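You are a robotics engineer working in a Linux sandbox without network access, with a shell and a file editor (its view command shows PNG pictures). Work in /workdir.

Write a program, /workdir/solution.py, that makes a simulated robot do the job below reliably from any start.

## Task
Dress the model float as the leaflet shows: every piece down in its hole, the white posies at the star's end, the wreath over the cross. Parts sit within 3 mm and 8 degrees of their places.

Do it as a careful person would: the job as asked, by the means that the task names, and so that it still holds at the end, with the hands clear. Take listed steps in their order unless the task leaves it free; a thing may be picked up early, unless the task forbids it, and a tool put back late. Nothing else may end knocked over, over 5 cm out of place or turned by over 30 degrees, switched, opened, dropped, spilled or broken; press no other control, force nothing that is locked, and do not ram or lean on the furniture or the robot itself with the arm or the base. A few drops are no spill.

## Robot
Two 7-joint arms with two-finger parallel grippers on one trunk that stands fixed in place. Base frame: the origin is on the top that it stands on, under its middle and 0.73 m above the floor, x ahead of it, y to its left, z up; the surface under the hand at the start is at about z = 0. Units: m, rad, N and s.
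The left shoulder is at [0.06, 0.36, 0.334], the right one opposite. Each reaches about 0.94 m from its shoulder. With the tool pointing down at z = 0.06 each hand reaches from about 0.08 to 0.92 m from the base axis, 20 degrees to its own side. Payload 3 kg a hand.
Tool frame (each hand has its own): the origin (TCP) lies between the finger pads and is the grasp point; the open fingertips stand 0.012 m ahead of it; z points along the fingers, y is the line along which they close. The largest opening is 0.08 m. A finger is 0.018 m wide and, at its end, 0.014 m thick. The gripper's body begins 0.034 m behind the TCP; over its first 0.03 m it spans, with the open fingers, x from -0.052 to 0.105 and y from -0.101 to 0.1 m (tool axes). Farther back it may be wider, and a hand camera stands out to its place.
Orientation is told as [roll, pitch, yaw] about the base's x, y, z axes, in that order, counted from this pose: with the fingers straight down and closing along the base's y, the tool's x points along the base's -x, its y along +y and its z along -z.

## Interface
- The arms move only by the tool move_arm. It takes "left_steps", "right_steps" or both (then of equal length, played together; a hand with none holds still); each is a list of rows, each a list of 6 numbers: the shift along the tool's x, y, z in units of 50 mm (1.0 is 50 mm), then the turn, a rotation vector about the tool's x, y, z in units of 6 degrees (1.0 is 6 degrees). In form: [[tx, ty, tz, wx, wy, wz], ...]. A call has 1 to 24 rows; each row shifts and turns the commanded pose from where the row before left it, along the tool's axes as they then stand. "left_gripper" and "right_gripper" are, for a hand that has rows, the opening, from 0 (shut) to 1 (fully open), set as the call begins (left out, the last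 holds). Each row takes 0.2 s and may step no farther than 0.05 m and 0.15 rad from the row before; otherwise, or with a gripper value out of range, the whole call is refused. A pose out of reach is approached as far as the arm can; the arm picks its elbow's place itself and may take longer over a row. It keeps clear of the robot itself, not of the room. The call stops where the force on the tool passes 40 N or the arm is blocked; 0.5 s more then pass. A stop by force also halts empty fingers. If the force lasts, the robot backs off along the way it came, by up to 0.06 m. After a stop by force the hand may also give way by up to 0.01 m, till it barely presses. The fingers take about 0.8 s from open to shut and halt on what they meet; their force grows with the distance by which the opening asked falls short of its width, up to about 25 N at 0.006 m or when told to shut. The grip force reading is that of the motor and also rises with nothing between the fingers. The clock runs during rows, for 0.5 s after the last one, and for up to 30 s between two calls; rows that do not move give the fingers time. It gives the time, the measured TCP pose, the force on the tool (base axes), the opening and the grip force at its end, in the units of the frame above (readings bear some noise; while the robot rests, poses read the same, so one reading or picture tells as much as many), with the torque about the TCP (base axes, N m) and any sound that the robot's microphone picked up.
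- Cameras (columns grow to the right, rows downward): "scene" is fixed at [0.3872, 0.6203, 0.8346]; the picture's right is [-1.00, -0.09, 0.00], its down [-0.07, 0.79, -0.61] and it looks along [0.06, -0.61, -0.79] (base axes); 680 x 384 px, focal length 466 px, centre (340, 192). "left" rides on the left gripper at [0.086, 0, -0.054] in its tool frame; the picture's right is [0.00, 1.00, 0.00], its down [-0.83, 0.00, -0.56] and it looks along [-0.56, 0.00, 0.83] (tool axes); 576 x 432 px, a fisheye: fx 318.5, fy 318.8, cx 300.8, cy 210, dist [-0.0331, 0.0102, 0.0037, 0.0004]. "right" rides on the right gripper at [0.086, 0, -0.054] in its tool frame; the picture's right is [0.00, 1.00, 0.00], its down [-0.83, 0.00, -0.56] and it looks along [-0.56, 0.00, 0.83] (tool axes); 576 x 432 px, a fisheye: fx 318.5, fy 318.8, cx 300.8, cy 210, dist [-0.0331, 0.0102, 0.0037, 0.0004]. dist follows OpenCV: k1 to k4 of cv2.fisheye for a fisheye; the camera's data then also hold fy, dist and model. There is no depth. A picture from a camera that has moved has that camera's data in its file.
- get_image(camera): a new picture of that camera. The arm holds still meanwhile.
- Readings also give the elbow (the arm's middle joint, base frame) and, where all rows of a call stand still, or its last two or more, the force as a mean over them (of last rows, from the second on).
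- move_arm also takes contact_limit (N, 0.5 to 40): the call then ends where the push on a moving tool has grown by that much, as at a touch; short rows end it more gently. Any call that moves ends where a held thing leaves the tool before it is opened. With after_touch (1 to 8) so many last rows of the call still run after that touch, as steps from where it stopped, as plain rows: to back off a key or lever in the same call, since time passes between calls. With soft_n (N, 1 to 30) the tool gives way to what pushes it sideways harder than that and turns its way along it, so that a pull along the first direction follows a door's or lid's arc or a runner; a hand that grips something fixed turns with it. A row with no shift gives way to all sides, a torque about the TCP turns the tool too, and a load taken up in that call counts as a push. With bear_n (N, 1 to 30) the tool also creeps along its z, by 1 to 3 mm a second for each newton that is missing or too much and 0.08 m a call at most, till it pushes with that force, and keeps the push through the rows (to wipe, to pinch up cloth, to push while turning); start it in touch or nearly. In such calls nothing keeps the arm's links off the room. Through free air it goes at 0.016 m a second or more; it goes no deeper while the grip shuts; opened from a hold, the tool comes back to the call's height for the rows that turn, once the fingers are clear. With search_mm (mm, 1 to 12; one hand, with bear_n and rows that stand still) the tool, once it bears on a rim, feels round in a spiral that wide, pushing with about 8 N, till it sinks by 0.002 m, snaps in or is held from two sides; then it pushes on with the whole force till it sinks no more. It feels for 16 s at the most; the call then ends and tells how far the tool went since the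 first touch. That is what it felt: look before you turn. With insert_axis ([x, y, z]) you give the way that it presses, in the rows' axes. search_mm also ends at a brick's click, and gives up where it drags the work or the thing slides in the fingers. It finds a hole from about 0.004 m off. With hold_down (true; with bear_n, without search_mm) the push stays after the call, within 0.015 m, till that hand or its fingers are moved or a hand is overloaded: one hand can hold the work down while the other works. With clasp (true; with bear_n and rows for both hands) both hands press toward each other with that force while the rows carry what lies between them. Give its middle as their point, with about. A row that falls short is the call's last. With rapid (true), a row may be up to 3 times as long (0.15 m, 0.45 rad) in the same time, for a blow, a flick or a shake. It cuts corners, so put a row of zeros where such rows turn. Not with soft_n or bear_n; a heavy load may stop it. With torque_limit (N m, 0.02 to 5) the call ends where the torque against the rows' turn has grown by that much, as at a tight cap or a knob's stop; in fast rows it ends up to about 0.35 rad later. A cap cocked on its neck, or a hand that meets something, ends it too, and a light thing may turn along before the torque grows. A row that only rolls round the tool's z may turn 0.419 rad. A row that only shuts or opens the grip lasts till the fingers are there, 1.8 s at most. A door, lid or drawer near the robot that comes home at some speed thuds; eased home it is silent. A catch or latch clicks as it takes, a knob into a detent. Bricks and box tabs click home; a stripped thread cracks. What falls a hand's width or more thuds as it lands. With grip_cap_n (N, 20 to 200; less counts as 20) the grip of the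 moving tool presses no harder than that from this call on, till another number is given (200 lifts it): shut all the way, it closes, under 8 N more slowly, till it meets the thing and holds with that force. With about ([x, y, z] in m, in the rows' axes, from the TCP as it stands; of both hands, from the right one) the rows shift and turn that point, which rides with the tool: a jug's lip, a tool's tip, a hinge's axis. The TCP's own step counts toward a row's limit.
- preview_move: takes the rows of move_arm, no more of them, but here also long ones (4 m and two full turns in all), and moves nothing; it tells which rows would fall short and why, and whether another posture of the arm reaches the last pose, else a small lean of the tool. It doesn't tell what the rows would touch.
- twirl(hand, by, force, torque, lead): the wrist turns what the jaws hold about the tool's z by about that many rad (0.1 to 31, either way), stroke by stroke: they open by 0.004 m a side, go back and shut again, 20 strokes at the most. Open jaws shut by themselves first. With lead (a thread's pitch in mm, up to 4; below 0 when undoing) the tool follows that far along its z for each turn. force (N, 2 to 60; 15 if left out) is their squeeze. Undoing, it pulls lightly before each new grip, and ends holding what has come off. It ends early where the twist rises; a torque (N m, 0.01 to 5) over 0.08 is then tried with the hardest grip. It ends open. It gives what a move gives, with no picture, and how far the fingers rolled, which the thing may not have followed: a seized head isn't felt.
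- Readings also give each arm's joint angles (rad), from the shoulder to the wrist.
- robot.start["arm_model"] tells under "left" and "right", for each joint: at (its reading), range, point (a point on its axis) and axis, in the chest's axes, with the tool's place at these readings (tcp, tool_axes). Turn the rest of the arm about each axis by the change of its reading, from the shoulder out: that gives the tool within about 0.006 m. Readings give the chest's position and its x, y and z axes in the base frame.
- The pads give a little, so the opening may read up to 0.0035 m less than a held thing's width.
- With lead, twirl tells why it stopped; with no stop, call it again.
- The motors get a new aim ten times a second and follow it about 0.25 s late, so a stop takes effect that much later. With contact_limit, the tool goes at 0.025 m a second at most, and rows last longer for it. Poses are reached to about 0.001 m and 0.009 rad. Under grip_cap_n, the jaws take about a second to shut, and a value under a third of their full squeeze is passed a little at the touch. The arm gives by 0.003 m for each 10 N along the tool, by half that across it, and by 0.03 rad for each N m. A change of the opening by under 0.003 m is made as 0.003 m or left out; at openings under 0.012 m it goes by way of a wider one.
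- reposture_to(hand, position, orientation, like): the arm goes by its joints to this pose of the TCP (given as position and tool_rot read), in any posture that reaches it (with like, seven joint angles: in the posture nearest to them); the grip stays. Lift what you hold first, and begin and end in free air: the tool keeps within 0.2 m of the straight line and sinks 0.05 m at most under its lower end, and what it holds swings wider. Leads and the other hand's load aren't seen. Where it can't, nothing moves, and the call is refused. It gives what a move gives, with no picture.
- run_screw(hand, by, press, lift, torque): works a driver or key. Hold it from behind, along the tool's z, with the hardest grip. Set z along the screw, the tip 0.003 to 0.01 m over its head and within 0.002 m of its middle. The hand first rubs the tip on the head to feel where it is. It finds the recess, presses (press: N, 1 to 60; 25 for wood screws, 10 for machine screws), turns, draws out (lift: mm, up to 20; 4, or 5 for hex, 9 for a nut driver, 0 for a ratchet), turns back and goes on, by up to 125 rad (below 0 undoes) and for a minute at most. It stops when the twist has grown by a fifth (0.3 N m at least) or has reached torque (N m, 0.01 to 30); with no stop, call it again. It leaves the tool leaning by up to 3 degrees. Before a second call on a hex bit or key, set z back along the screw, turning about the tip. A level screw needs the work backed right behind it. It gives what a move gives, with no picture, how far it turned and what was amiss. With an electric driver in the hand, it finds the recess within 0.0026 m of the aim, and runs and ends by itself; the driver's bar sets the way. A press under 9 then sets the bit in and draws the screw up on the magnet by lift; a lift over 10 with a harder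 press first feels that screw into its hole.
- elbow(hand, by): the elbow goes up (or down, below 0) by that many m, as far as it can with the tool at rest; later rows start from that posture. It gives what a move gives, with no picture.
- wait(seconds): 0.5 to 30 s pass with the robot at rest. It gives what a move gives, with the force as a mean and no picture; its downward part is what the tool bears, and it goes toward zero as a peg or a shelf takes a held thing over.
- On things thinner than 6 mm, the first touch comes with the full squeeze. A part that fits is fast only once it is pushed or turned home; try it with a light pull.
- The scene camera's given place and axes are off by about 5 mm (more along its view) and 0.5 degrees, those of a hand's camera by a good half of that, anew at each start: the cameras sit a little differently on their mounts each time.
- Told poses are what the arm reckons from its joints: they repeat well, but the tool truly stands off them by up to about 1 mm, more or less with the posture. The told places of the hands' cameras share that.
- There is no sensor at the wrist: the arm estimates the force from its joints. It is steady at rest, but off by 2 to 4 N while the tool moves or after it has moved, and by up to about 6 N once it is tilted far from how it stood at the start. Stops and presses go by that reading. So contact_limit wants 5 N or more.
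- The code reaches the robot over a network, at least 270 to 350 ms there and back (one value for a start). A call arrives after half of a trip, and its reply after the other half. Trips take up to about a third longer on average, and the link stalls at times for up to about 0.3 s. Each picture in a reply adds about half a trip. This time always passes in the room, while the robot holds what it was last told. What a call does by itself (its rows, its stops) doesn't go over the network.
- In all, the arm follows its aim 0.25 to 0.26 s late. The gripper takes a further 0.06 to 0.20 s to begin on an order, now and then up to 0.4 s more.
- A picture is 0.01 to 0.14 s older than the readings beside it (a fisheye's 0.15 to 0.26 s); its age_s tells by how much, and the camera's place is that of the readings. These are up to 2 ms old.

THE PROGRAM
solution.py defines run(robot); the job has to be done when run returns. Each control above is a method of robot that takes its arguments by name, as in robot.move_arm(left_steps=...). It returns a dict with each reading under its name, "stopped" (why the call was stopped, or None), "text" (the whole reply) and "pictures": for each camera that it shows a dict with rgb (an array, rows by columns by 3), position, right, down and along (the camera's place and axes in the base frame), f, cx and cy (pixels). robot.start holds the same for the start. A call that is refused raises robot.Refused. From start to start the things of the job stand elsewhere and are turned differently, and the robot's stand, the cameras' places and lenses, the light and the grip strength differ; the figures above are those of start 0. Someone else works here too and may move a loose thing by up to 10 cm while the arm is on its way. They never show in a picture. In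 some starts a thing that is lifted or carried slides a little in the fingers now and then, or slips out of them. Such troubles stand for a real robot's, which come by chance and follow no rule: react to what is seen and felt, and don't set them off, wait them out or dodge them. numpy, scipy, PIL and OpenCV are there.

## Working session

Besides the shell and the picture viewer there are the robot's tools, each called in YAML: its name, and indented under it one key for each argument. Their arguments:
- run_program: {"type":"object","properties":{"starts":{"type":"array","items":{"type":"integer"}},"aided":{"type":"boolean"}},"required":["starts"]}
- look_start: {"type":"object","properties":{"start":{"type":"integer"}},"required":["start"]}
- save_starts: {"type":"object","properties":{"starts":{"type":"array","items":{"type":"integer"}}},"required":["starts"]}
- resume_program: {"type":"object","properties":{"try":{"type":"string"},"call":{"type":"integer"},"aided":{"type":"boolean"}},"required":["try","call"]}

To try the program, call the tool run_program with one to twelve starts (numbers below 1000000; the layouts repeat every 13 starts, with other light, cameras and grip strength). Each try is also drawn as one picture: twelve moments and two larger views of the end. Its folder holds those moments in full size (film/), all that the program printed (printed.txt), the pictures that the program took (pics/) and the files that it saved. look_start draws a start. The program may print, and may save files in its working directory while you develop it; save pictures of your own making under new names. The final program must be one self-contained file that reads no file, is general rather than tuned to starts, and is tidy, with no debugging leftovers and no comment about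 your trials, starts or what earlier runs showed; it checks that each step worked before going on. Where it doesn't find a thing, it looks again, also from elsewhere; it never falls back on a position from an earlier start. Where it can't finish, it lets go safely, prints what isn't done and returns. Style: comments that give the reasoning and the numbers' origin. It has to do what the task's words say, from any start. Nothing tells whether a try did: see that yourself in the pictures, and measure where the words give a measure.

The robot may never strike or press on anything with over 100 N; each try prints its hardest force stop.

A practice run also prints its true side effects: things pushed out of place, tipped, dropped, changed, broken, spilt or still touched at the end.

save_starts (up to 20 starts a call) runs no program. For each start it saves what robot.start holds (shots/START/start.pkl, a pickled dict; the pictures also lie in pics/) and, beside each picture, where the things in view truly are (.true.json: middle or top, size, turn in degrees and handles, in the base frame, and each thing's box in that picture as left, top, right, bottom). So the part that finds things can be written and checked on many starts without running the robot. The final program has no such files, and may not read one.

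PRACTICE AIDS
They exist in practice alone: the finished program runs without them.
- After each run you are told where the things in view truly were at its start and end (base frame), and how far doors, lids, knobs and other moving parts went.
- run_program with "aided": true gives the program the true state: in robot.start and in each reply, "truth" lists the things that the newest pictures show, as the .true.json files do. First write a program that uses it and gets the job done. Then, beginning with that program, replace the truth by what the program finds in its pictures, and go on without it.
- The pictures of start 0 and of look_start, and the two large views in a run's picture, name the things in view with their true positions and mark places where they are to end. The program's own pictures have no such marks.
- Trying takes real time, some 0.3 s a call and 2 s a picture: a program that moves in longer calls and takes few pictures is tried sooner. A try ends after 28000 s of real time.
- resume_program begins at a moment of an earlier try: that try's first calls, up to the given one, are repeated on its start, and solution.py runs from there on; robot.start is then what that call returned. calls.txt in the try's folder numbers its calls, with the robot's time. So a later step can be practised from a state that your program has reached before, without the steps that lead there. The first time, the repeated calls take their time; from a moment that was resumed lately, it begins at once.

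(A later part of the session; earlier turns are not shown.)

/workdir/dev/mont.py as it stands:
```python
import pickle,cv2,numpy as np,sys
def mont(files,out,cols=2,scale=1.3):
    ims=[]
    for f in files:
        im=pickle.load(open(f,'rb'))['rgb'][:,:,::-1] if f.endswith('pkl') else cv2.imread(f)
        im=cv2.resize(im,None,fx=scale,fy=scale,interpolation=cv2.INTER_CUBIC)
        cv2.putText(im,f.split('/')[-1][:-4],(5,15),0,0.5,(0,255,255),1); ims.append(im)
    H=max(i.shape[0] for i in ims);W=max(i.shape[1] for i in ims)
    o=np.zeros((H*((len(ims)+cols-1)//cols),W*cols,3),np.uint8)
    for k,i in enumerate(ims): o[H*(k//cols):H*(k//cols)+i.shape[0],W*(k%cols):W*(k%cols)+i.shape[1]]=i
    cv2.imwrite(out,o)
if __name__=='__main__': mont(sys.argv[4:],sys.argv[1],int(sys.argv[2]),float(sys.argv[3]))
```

run_program:
  starts: [4,5,6,7,8,22,10,11,12]
  aided: true

```text
start 4: the program ran to its end; ended at 58 s after 36 calls; force stops 0; side effects: none; picture: runs/008_start4/film.png
truly, at the start (base frame, m): model float middle [0.434, 0.013, 0.054], turned 140.0 degrees; white posy middle [0.663, -0.297, 0.013], turned -63.0 degrees; pink posy middle [0.601, -0.369, 0.013], turned 38.0 degrees; brass knocker middle [0.629, -0.068, 0.029], turned 135.0 degrees; gilt candlestick middle [0.718, -0.261, 0.026], turned -135.0 degrees; gilt candlestick middle [0.765, -0.197, 0.026], turned 179.0 degrees; little taper middle [0.581, -0.116, 0.037], turned 135.0 degrees; little lantern middle [0.621, -0.252, 0.054], turned 135.0 degrees; little lantern middle [0.456, -0.161, 0.041], turned -101.0 degrees; little taper middle [0.533, -0.164, 0.037], turned 135.0 degrees; wooden cross middle [0.529, -0.256, 0.076], turned 135.0 degrees;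 yellow wreath middle [0.355, 0.175, 0.027], turned 136.0 degrees; pink posy middle [0.31, 0.218, 0.044], turned 136.0 degrees; white posy middle [0.26, 0.387, 0.013], turned 139.0 degrees; little taper middle [0.308, 0.126, 0.037], turned 136.0 degrees; gilt candlestick middle [0.181, 0.261, 0.026], turned -58.0 degrees
truly, at the end (base frame, m): model float middle [0.434, 0.013, 0.054], turned 140.0 degrees; white posy middle [0.663, -0.297, 0.013], turned -63.0 degrees; pink posy middle [0.601, -0.369, 0.013], turned 38.0 degrees; brass knocker middle [0.629, -0.068, 0.029], turned 135.0 degrees; gilt candlestick middle [0.718, -0.261, 0.026], turned -135.0 degrees; gilt candlestick middle [0.765, -0.197, 0.026], turned 179.0 degrees; little taper middle [0.581, -0.116, 0.037], turned 135.0 degrees; little lantern middle [0.621, -0.252, 0.054], turned 135.0 degrees; little lantern middle [0.456, -0.161, 0.041], turned -101.0 degrees; little taper middle [0.533, -0.164, 0.037], turned 135.0 degrees; wooden cross middle [0.529, -0.256, 0.076], turned 135.0 degrees; yellow wreath middle [0.355, 0.175, 0.027], turned 136.0 degrees; pink posy middle [0.31, 0.218, 0.044], turned 136.0 degrees; white posy middle [0.26, 0.387, 0.013], turned 139.0 degrees; little taper middle [0.308, 0.126, 0.037], turned 136.0 degrees; gilt candlestick middle [0.181, 0.261, 0.026], turned -58.0 degrees

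start 5: the program ran to its end; ended at 57 s after 36 calls; force stops 0; side effects: none; picture: runs/008_start5/film.png
truly, at the start (base frame, m): model float middle [0.384, -0.036, 0.054], turned 130.0 degrees; white posy middle [0.658, -0.312, 0.013], turned 96.0 degrees; pink posy middle [0.787, -0.203, 0.013], turned -69.0 degrees; brass knocker middle [0.548, -0.065, 0.009], turned -148.0 degrees; gilt candlestick middle [0.669, -0.204, 0.034], turned 135.0 degrees; gilt candlestick middle [0.579, -0.38, 0.026], turned -125.0 degrees; little taper middle [0.581, -0.116, 0.037], turned 135.0 degrees; little lantern middle [0.621, -0.252, 0.054], turned 135.0 degrees; little lantern middle [0.577, -0.208, 0.054], turned 135.0 degrees; little taper middle [0.533, -0.164, 0.037], turned 135.0 degrees; wooden cross middle [0.529, -0.256, 0.076], turned 135.0 degrees; yellow wreath middle [0.354, 0.201, 0.027], turned 136.0 degrees; pink posy middle [0.309, 0.244, 0.044], turned 136.0 degrees; white posy middle [0.265, 0.287, 0.044], turned 136.0 degrees; little taper middle [0.307, 0.152, 0.037], turned 136.0 degrees; gilt candlestick middle [0.262, 0.195, 0.034], turned 136.0 degrees
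truly, at the end (base frame, m): model float middle [0.384, -0.036, 0.054], turned 130.0 degrees; white posy middle [0.658, -0.312, 0.013], turned 96.0 degrees; pink posy middle [0.787, -0.203, 0.013], turned -69.0 degrees; brass knocker middle [0.548, -0.065, 0.009], turned -148.0 degrees; gilt candlestick middle [0.669, -0.204, 0.034], turned 135.0 degrees; gilt candlestick middle [0.579, -0.38, 0.026], turned -125.0 degrees; little taper middle [0.581, -0.116, 0.037], turned 135.0 degrees; little lantern middle [0.621, -0.252, 0.054], turned 135.0 degrees; little lantern middle [0.577, -0.208, 0.054], turned 135.0 degrees; little taper middle [0.533, -0.164, 0.037], turned 135.0 degrees; wooden cross middle [0.529, -0.256, 0.076], turned 135.0 degrees; yellow wreath middle [0.354, 0.201, 0.027], turned 136.0 degrees; pink posy middle [0.309, 0.244, 0.044], turned 136.0 degrees; white posy middle [0.265, 0.287, 0.044], turned 136.0 degrees; little taper middle [0.307, 0.152, 0.037], turned 136.0 degrees; gilt candlestick middle [0.262, 0.195, 0.034], turned 136.0 degrees

start 6: the program ran to its end; ended at 58 s after 36 calls; force stops 0; side effects: none; picture: runs/008_start6/film.png
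truly, at the start (base frame, m): model float middle [0.429, 0.018, 0.054], turned 138.0 degrees; white posy middle [0.717, -0.156, 0.044], turned 135.0 degrees; pink posy middle [0.704, -0.24, 0.013], turned -17.0 degrees; brass knocker middle [0.575, -0.025, 0.009], turned 28.0 degrees; gilt candlestick middle [0.647, -0.329, 0.026], turned 178.0 degrees; gilt candlestick middle [0.625, -0.16, 0.034], turned 135.0 degrees; little taper middle [0.581, -0.116, 0.037], turned 135.0 degrees; little lantern middle [0.621, -0.252, 0.054], turned 135.0 degrees; little lantern middle [0.577, -0.208, 0.054], turned 135.0 degrees; little taper middle [0.533, -0.164, 0.037], turned 135.0 degrees; wooden cross middle [0.529, -0.256, 0.076], turned 135.0 degrees; yellow wreath middle [0.353, 0.212, 0.027], turned 137.0 degrees; pink posy middle [0.364, 0.316, 0.013], turned -36.0 degrees; white posy middle [0.3, 0.072, 0.027], turned 147.0 degrees; little taper middle [0.307, 0.162, 0.037], turned 137.0 degrees; gilt candlestick middle [0.261, 0.204, 0.034], turned 137.0 degrees
truly, at the end (base frame, m): model float middle [0.429, 0.018, 0.054], turned 138.0 degrees; white posy middle [0.717, -0.156, 0.044], turned 135.0 degrees; pink posy middle [0.704, -0.24, 0.013], turned -17.0 degrees; brass knocker middle [0.575, -0.025, 0.009], turned 28.0 degrees; gilt candlestick middle [0.647, -0.329, 0.026], turned 178.0 degrees; gilt candlestick middle [0.625, -0.16, 0.034], turned 135.0 degrees; little taper middle [0.581, -0.116, 0.037], turned 135.0 degrees; little lantern middle [0.621, -0.252, 0.054], turned 135.0 degrees; little lantern middle [0.577, -0.208, 0.054], turned 135.0 degrees; little taper middle [0.533, -0.164, 0.037], turned 135.0 degrees; wooden cross middle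 [0.529, -0.256, 0.076], turned 135.0 degrees; yellow wreath middle [0.353, 0.212, 0.027], turned 137.0 degrees; pink posy middle [0.364, 0.316, 0.013], turned -36.0 degrees; white posy middle [0.3, 0.072, 0.027], turned 147.0 degrees; little taper middle [0.307, 0.162, 0.037], turned 137.0 degrees; gilt candlestick middle [0.261, 0.204, 0.034], turned 137.0 degrees

start 7: the program ran to its end; ended at 59 s after 36 calls; force stops 0; side effects: none; picture: runs/008_start7/film.png
truly, at the start (base frame, m): model float middle [0.42, 0.043, 0.054], turned 132.0 degrees; white posy middle [0.732, -0.217, 0.013], turned 134.0 degrees; pink posy middle [0.666, -0.123, 0.044], turned 138.0 degrees; brass knocker middle [0.62, -0.082, 0.029], turned 138.0 degrees; gilt candlestick middle [0.67, -0.313, 0.026], turned -131.0 degrees; gilt candlestick middle [0.696, -0.248, 0.026], turned 165.0 degrees; little taper middle [0.574, -0.132, 0.037], turned 138.0 degrees; little lantern middle [0.621, -0.266, 0.054], turned 138.0 degrees; little lantern middle [0.575, -0.224, 0.054], turned 138.0 degrees; little taper middle [0.529, -0.183, 0.037], turned 138.0 degrees; wooden cross middle [0.53, -0.275, 0.076], turned 138.0 degrees; yellow wreath middle [0.356, 0.205, 0.027], turned 135.0 degrees; pink posy middle [0.313, 0.249, 0.044], turned 135.0 degrees; white posy middle [0.269, 0.293, 0.044], turned 135.0 degrees; little taper middle [0.308, 0.157, 0.037], turned 135.0 degrees; gilt candlestick middle [0.264, 0.201, 0.034], turned 135.0 degrees
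truly, at the end (base frame, m): model float middle [0.42, 0.043, 0.054], turned 132.0 degrees; white posy middle [0.732, -0.217, 0.013], turned 134.0 degrees; pink posy middle [0.666, -0.123, 0.044], turned 138.0 degrees; brass knocker middle [0.62, -0.082, 0.029], turned 138.0 degrees; gilt candlestick middle [0.67, -0.313, 0.026], turned -131.0 degrees; gilt candlestick middle [0.696, -0.248, 0.026], turned 165.0 degrees; little taper middle [0.574, -0.132, 0.037], turned 138.0 degrees; little lantern middle [0.621, -0.266, 0.054], turned 138.0 degrees; little lantern middle [0.575, -0.224, 0.054], turned 138.0 degrees; little taper middle [0.529, -0.183, 0.037], turned 138.0 degrees; wooden cross middle [0.53, -0.275, 0.076], turned 138.0 degrees; yellow wreath middle [0.356, 0.205, 0.027], turned 135.0 degrees; pink posy middle [0.313, 0.249, 0.044], turned 135.0 degrees; white posy middle [0.269, 0.293, 0.044], turned 135.0 degrees; little taper middle [0.308, 0.157, 0.037], turned 135.0 degrees; gilt candlestick middle [0.264, 0.201, 0.034], turned 135.0 degrees

start 8: the program ran to its end; ended at 56 s after 36 calls; force stops 0; side effects: none; picture: runs/008_start8/film.png
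truly, at the start (base frame, m): model float middle [0.422, -0.003, 0.054], turned -50.0 degrees; white posy middle [0.75, -0.22, 0.013], turned 54.0 degrees; pink posy middle [0.654, -0.295, 0.019], turned 52.0 degrees; brass knocker middle [0.556, -0.053, 0.009], turned 40.0 degrees; gilt candlestick middle [0.73, -0.236, 0.026], turned 95.0 degrees; gilt candlestick middle [0.684, -0.257, 0.026], turned 163.0 degrees; little taper middle [0.581, -0.116, 0.037], turned 135.0 degrees; little lantern middle [0.621, -0.252, 0.054], turned 135.0 degrees; little lantern middle [0.577, -0.208, 0.054], turned 135.0 degrees; little taper middle [0.533, -0.164, 0.037], turned 135.0 degrees; wooden cross middle [0.529, -0.256, 0.076], turned 135.0 degrees; yellow wreath middle [0.356, 0.205, 0.027], turned 135.0 degrees; pink posy middle [0.313, 0.249, 0.044], turned 135.0 degrees; white posy middle [0.269, 0.293, 0.044], turned 135.0 degrees; little taper middle [0.308, 0.157, 0.037], turned 135.0 degrees; gilt candlestick middle [0.264, 0.201, 0.034], turned 135.0 degrees
truly, at the end (base frame, m): model float middle [0.422, -0.003, 0.054], turned -50.0 degrees; white posy middle [0.75, -0.22, 0.013], turned 54.0 degrees; pink posy middle [0.654, -0.295, 0.019], turned 52.0 degrees; brass knocker middle [0.556, -0.053, 0.009], turned 40.0 degrees; gilt candlestick middle [0.73, -0.236, 0.026], turned 95.0 degrees; gilt candlestick middle [0.684, -0.257, 0.026], turned 163.0 degrees; little taper middle [0.581, -0.116, 0.037], turned 135.0 degrees; little lantern middle [0.621, -0.252, 0.054], turned 135.0 degrees; little lantern middle [0.577, -0.208, 0.054], turned 135.0 degrees; little taper middle [0.533, -0.164, 0.037], turned 135.0 degrees; wooden cross middle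 [0.529, -0.256, 0.076], turned 135.0 degrees; yellow wreath middle [0.356, 0.205, 0.027], turned 135.0 degrees; pink posy middle [0.313, 0.249, 0.044], turned 135.0 degrees; white posy middle [0.269, 0.293, 0.044], turned 135.0 degrees; little taper middle [0.308, 0.157, 0.037], turned 135.0 degrees; gilt candlestick middle [0.264, 0.201, 0.034], turned 135.0 degrees

start 22: the program ran to its end; ended at 56 s after 36 calls; force stops 0; side effects: none; picture: runs/008_start22/film.png
truly, at the start (base frame, m): model float middle [0.417, -0.004, 0.054], turned -28.0 degrees; white posy middle [0.717, -0.156, 0.044], turned 135.0 degrees; pink posy middle [0.673, -0.112, 0.044], turned 135.0 degrees; brass knocker middle [0.629, -0.068, 0.029], turned 135.0 degrees; gilt candlestick middle [0.654, -0.305, 0.026], turned -41.0 degrees; gilt candlestick middle [0.73, -0.252, 0.011], turned 48.0 degrees; little taper middle [0.581, -0.116, 0.037], turned 135.0 degrees; little lantern middle [0.621, -0.252, 0.054], turned 135.0 degrees; little lantern middle [0.577, -0.208, 0.054], turned 135.0 degrees; little taper middle [0.533, -0.164, 0.037], turned 135.0 degrees; wooden cross middle [0.529, -0.256, 0.076], turned 135.0 degrees; yellow wreath middle [0.356, 0.205, 0.027], turned 135.0 degrees; pink posy middle [0.313, 0.249, 0.044], turned 135.0 degrees; white posy middle [0.269, 0.293, 0.044], turned 135.0 degrees; little taper middle [0.308, 0.157, 0.037], turned 135.0 degrees; gilt candlestick middle [0.264, 0.201, 0.034], turned 135.0 degrees
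truly, at the end (base frame, m): model float middle [0.417, -0.004, 0.054], turned -28.0 degrees; white posy middle [0.717, -0.156, 0.044], turned 135.0 degrees; pink posy middle [0.673, -0.112, 0.044], turned 135.0 degrees; brass knocker middle [0.629, -0.068, 0.029], turned 135.0 degrees; gilt candlestick middle [0.654, -0.305, 0.026], turned -41.0 degrees; gilt candlestick middle [0.73, -0.252, 0.011], turned 48.0 degrees; little taper middle [0.581, -0.116, 0.037], turned 135.0 degrees; little lantern middle [0.621, -0.252, 0.054], turned 135.0 degrees; little lantern middle [0.577, -0.208, 0.054], turned 135.0 degrees; little taper middle [0.533, -0.164, 0.037], turned 135.0 degrees; wooden cross middle [0.529, -0.256, 0.076], turned 135.0 degrees; yellow wreath middle [0.356, 0.205, 0.027], turned 135.0 degrees; pink posy middle [0.313, 0.249, 0.044], turned 135.0 degrees; white posy middle [0.269, 0.293, 0.044], turned 135.0 degrees; little taper middle [0.308, 0.157, 0.037], turned 135.0 degrees; gilt candlestick middle [0.264, 0.201, 0.034], turned 135.0 degrees

start 10: the program ran to its end; ended at 57 s after 36 calls; force stops 0; side effects: none; picture: runs/008_start10/film.png
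truly, at the start (base frame, m): model float middle [0.433, 0.01, 0.054], turned 143.0 degrees; white posy middle [0.793, -0.169, 0.013], turned 142.0 degrees; pink posy middle [0.677, -0.269, 0.013], turned 130.0 degrees; brass knocker middle [0.754, -0.06, 0.009], turned -61.0 degrees; gilt candlestick middle [0.758, -0.201, 0.026], turned -106.0 degrees; gilt candlestick middle [0.558, -0.388, 0.026], turned 104.0 degrees; little taper middle [0.581, -0.116, 0.037], turned 135.0 degrees; little lantern middle [0.621, -0.252, 0.054], turned 135.0 degrees; little lantern middle [0.462, -0.164, 0.047], turned -122.0 degrees; little taper middle [0.533, -0.164, 0.037], turned 135.0 degrees; wooden cross middle [0.529, -0.256, 0.076], turned 135.0 degrees; yellow wreath middle [0.356, 0.205, 0.027], turned 135.0 degrees; pink posy middle [0.313, 0.249, 0.044], turned 135.0 degrees; white posy middle [0.269, 0.293, 0.044], turned 135.0 degrees; little taper middle [0.308, 0.157, 0.037], turned 135.0 degrees; gilt candlestick middle [0.264, 0.201, 0.034], turned 135.0 degrees
truly, at the end (base frame, m): model float middle [0.433, 0.01, 0.054], turned 143.0 degrees; white posy middle [0.793, -0.169, 0.013], turned 142.0 degrees; pink posy middle [0.677, -0.269, 0.013], turned 130.0 degrees; brass knocker middle [0.754, -0.06, 0.009], turned -61.0 degrees; gilt candlestick middle [0.758, -0.201, 0.026], turned -106.0 degrees; gilt candlestick middle [0.558, -0.388, 0.026], turned 104.0 degrees; little taper middle [0.581, -0.116, 0.037], turned 135.0 degrees; little lantern middle [0.621, -0.252, 0.054], turned 135.0 degrees; little lantern middle [0.462, -0.164, 0.047], turned -122.0 degrees; little taper middle [0.533, -0.164, 0.037], turned 135.0 degrees; wooden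 cross middle [0.529, -0.256, 0.076], turned 135.0 degrees; yellow wreath middle [0.356, 0.205, 0.027], turned 135.0 degrees; pink posy middle [0.313, 0.249, 0.044], turned 135.0 degrees; white posy middle [0.269, 0.293, 0.044], turned 135.0 degrees; little taper middle [0.308, 0.157, 0.037], turned 135.0 degrees; gilt candlestick middle [0.264, 0.201, 0.034], turned 135.0 degrees

start 11: the program ran to its end; ended at 57 s after 36 calls; force stops 0; side effects: none; picture: runs/008_start11/film.png
truly, at the start (base frame, m): model float middle [0.413, -0.017, 0.054], turned 124.0 degrees; white posy middle [0.715, -0.149, 0.044], turned 136.0 degrees; pink posy middle [0.67, -0.106, 0.044], turned 136.0 degrees; brass knocker middle [0.709, -0.036, 0.009], turned 112.0 degrees; gilt candlestick middle [0.65, -0.311, 0.026], turned 138.0 degrees; gilt candlestick middle [0.609, -0.355, 0.026], turned -13.0 degrees; little taper middle [0.578, -0.113, 0.037], turned 136.0 degrees; little lantern middle [0.621, -0.247, 0.054], turned 136.0 degrees; little lantern middle [0.576, -0.205, 0.054], turned 136.0 degrees; little taper middle [0.531, -0.162, 0.037], turned 136.0 degrees; wooden cross middle [0.529, -0.254, 0.076], turned 136.0 degrees; yellow wreath middle [0.347, 0.176, 0.027], turned 134.0 degrees; pink posy middle [0.341, 0.324, 0.013], turned -11.0 degrees; white posy middle [0.26, 0.265, 0.044], turned 134.0 degrees; little taper middle [0.298, 0.129, 0.037], turned 134.0 degrees; gilt candlestick middle [0.255, 0.173, 0.034], turned 134.0 degrees
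truly, at the end (base frame, m): model float middle [0.413, -0.017, 0.054], turned 124.0 degrees; white posy middle [0.715, -0.149, 0.044], turned 136.0 degrees; pink posy middle [0.67, -0.106, 0.044], turned 136.0 degrees; brass knocker middle [0.709, -0.036, 0.009], turned 112.0 degrees; gilt candlestick middle [0.65, -0.311, 0.026], turned 138.0 degrees; gilt candlestick middle [0.609, -0.355, 0.026], turned -13.0 degrees; little taper middle [0.578, -0.113, 0.037], turned 136.0 degrees; little lantern middle [0.621, -0.247, 0.054], turned 136.0 degrees; little lantern middle [0.576, -0.205, 0.054], turned 136.0 degrees; little taper middle [0.531, -0.162, 0.037], turned 136.0 degrees; wooden cross middle [0.529, -0.254, 0.076], turned 136.0 degrees; yellow wreath middle [0.347, 0.176, 0.027], turned 134.0 degrees; pink posy middle [0.341, 0.324, 0.013], turned -11.0 degrees; white posy middle [0.26, 0.265, 0.044], turned 134.0 degrees; little taper middle [0.298, 0.129, 0.037], turned 134.0 degrees; gilt candlestick middle [0.255, 0.173, 0.034], turned 134.0 degrees

start 12: the program ran to its end; ended at 58 s after 36 calls; force stops 0; side effects: none; picture: runs/008_start12/film.png
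truly, at the start (base frame, m): model float middle [0.455, 0.01, 0.054], turned -41.0 degrees; white posy middle [0.66, -0.297, 0.013], turned 84.0 degrees; pink posy middle [0.651, -0.383, 0.013], turned 110.0 degrees; brass knocker middle [0.743, -0.083, 0.009], turned 6.0 degrees; gilt candlestick middle [0.669, -0.211, 0.034], turned 133.0 degrees; gilt candlestick middle [0.732, -0.248, 0.026], turned 132.0 degrees; little taper middle [0.585, -0.12, 0.037], turned 133.0 degrees; little lantern middle [0.619, -0.257, 0.054], turned 133.0 degrees; little lantern middle [0.577, -0.212, 0.054], turned 133.0 degrees; little taper middle [0.535, -0.166, 0.037], turned 133.0 degrees; wooden cross middle [0.527, -0.258, 0.076], turned 133.0 degrees; yellow wreath middle [0.356, 0.205, 0.027], turned 135.0 degrees; pink posy middle [0.313, 0.249, 0.044], turned 135.0 degrees; white posy middle [0.351, 0.313, 0.013], turned -79.0 degrees; little taper middle [0.308, 0.157, 0.037], turned 135.0 degrees; gilt candlestick middle [0.057, 0.185, 0.011], turned -149.0 degrees
truly, at the end (base frame, m): model float middle [0.455, 0.01, 0.054], turned -41.0 degrees; white posy middle [0.66, -0.297, 0.013], turned 84.0 degrees; pink posy middle [0.651, -0.383, 0.013], turned 110.0 degrees; brass knocker middle [0.743, -0.083, 0.009], turned 6.0 degrees; gilt candlestick middle [0.669, -0.211, 0.034], turned 133.0 degrees; gilt candlestick middle [0.732, -0.248, 0.026], turned 132.0 degrees; little taper middle [0.585, -0.12, 0.037], turned 133.0 degrees; little lantern middle [0.619, -0.257, 0.054], turned 133.0 degrees; little lantern middle [0.577, -0.212, 0.054], turned 133.0 degrees; little taper middle [0.535, -0.166, 0.037], turned 133.0 degrees; wooden cross middle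 [0.527, -0.258, 0.076], turned 133.0 degrees; yellow wreath middle [0.356, 0.205, 0.027], turned 135.0 degrees; pink posy middle [0.313, 0.249, 0.044], turned 135.0 degrees; white posy middle [0.351, 0.313, 0.013], turned -79.0 degrees; little taper middle [0.308, 0.157, 0.037], turned 135.0 degrees; gilt candlestick middle [0.057, 0.185, 0.011], turned -149.0 degrees
```

```bash
cd /workdir
python3 dev/mont.py pics/a.png 4 0.8 runs/007_start{0,1,2,3}/l7.pkl runs/008_start{4,5,6,7,8,22,10,11,12}/l7.pkl 2>&1 | tail -1;  python3 dev/mont.py pics/a.png 4 0.8 runs/007_start{0,1,2,3}/l5.pkl runs/008_start{4,5,6,7,8,22,10,11,12}/l7.pkl runs/008_start{4,5,6}/r6.pkl
```

```text
FileNotFoundError: [Errno 2] No such file or directory: 'runs/007_start0/l7.pkl'
```

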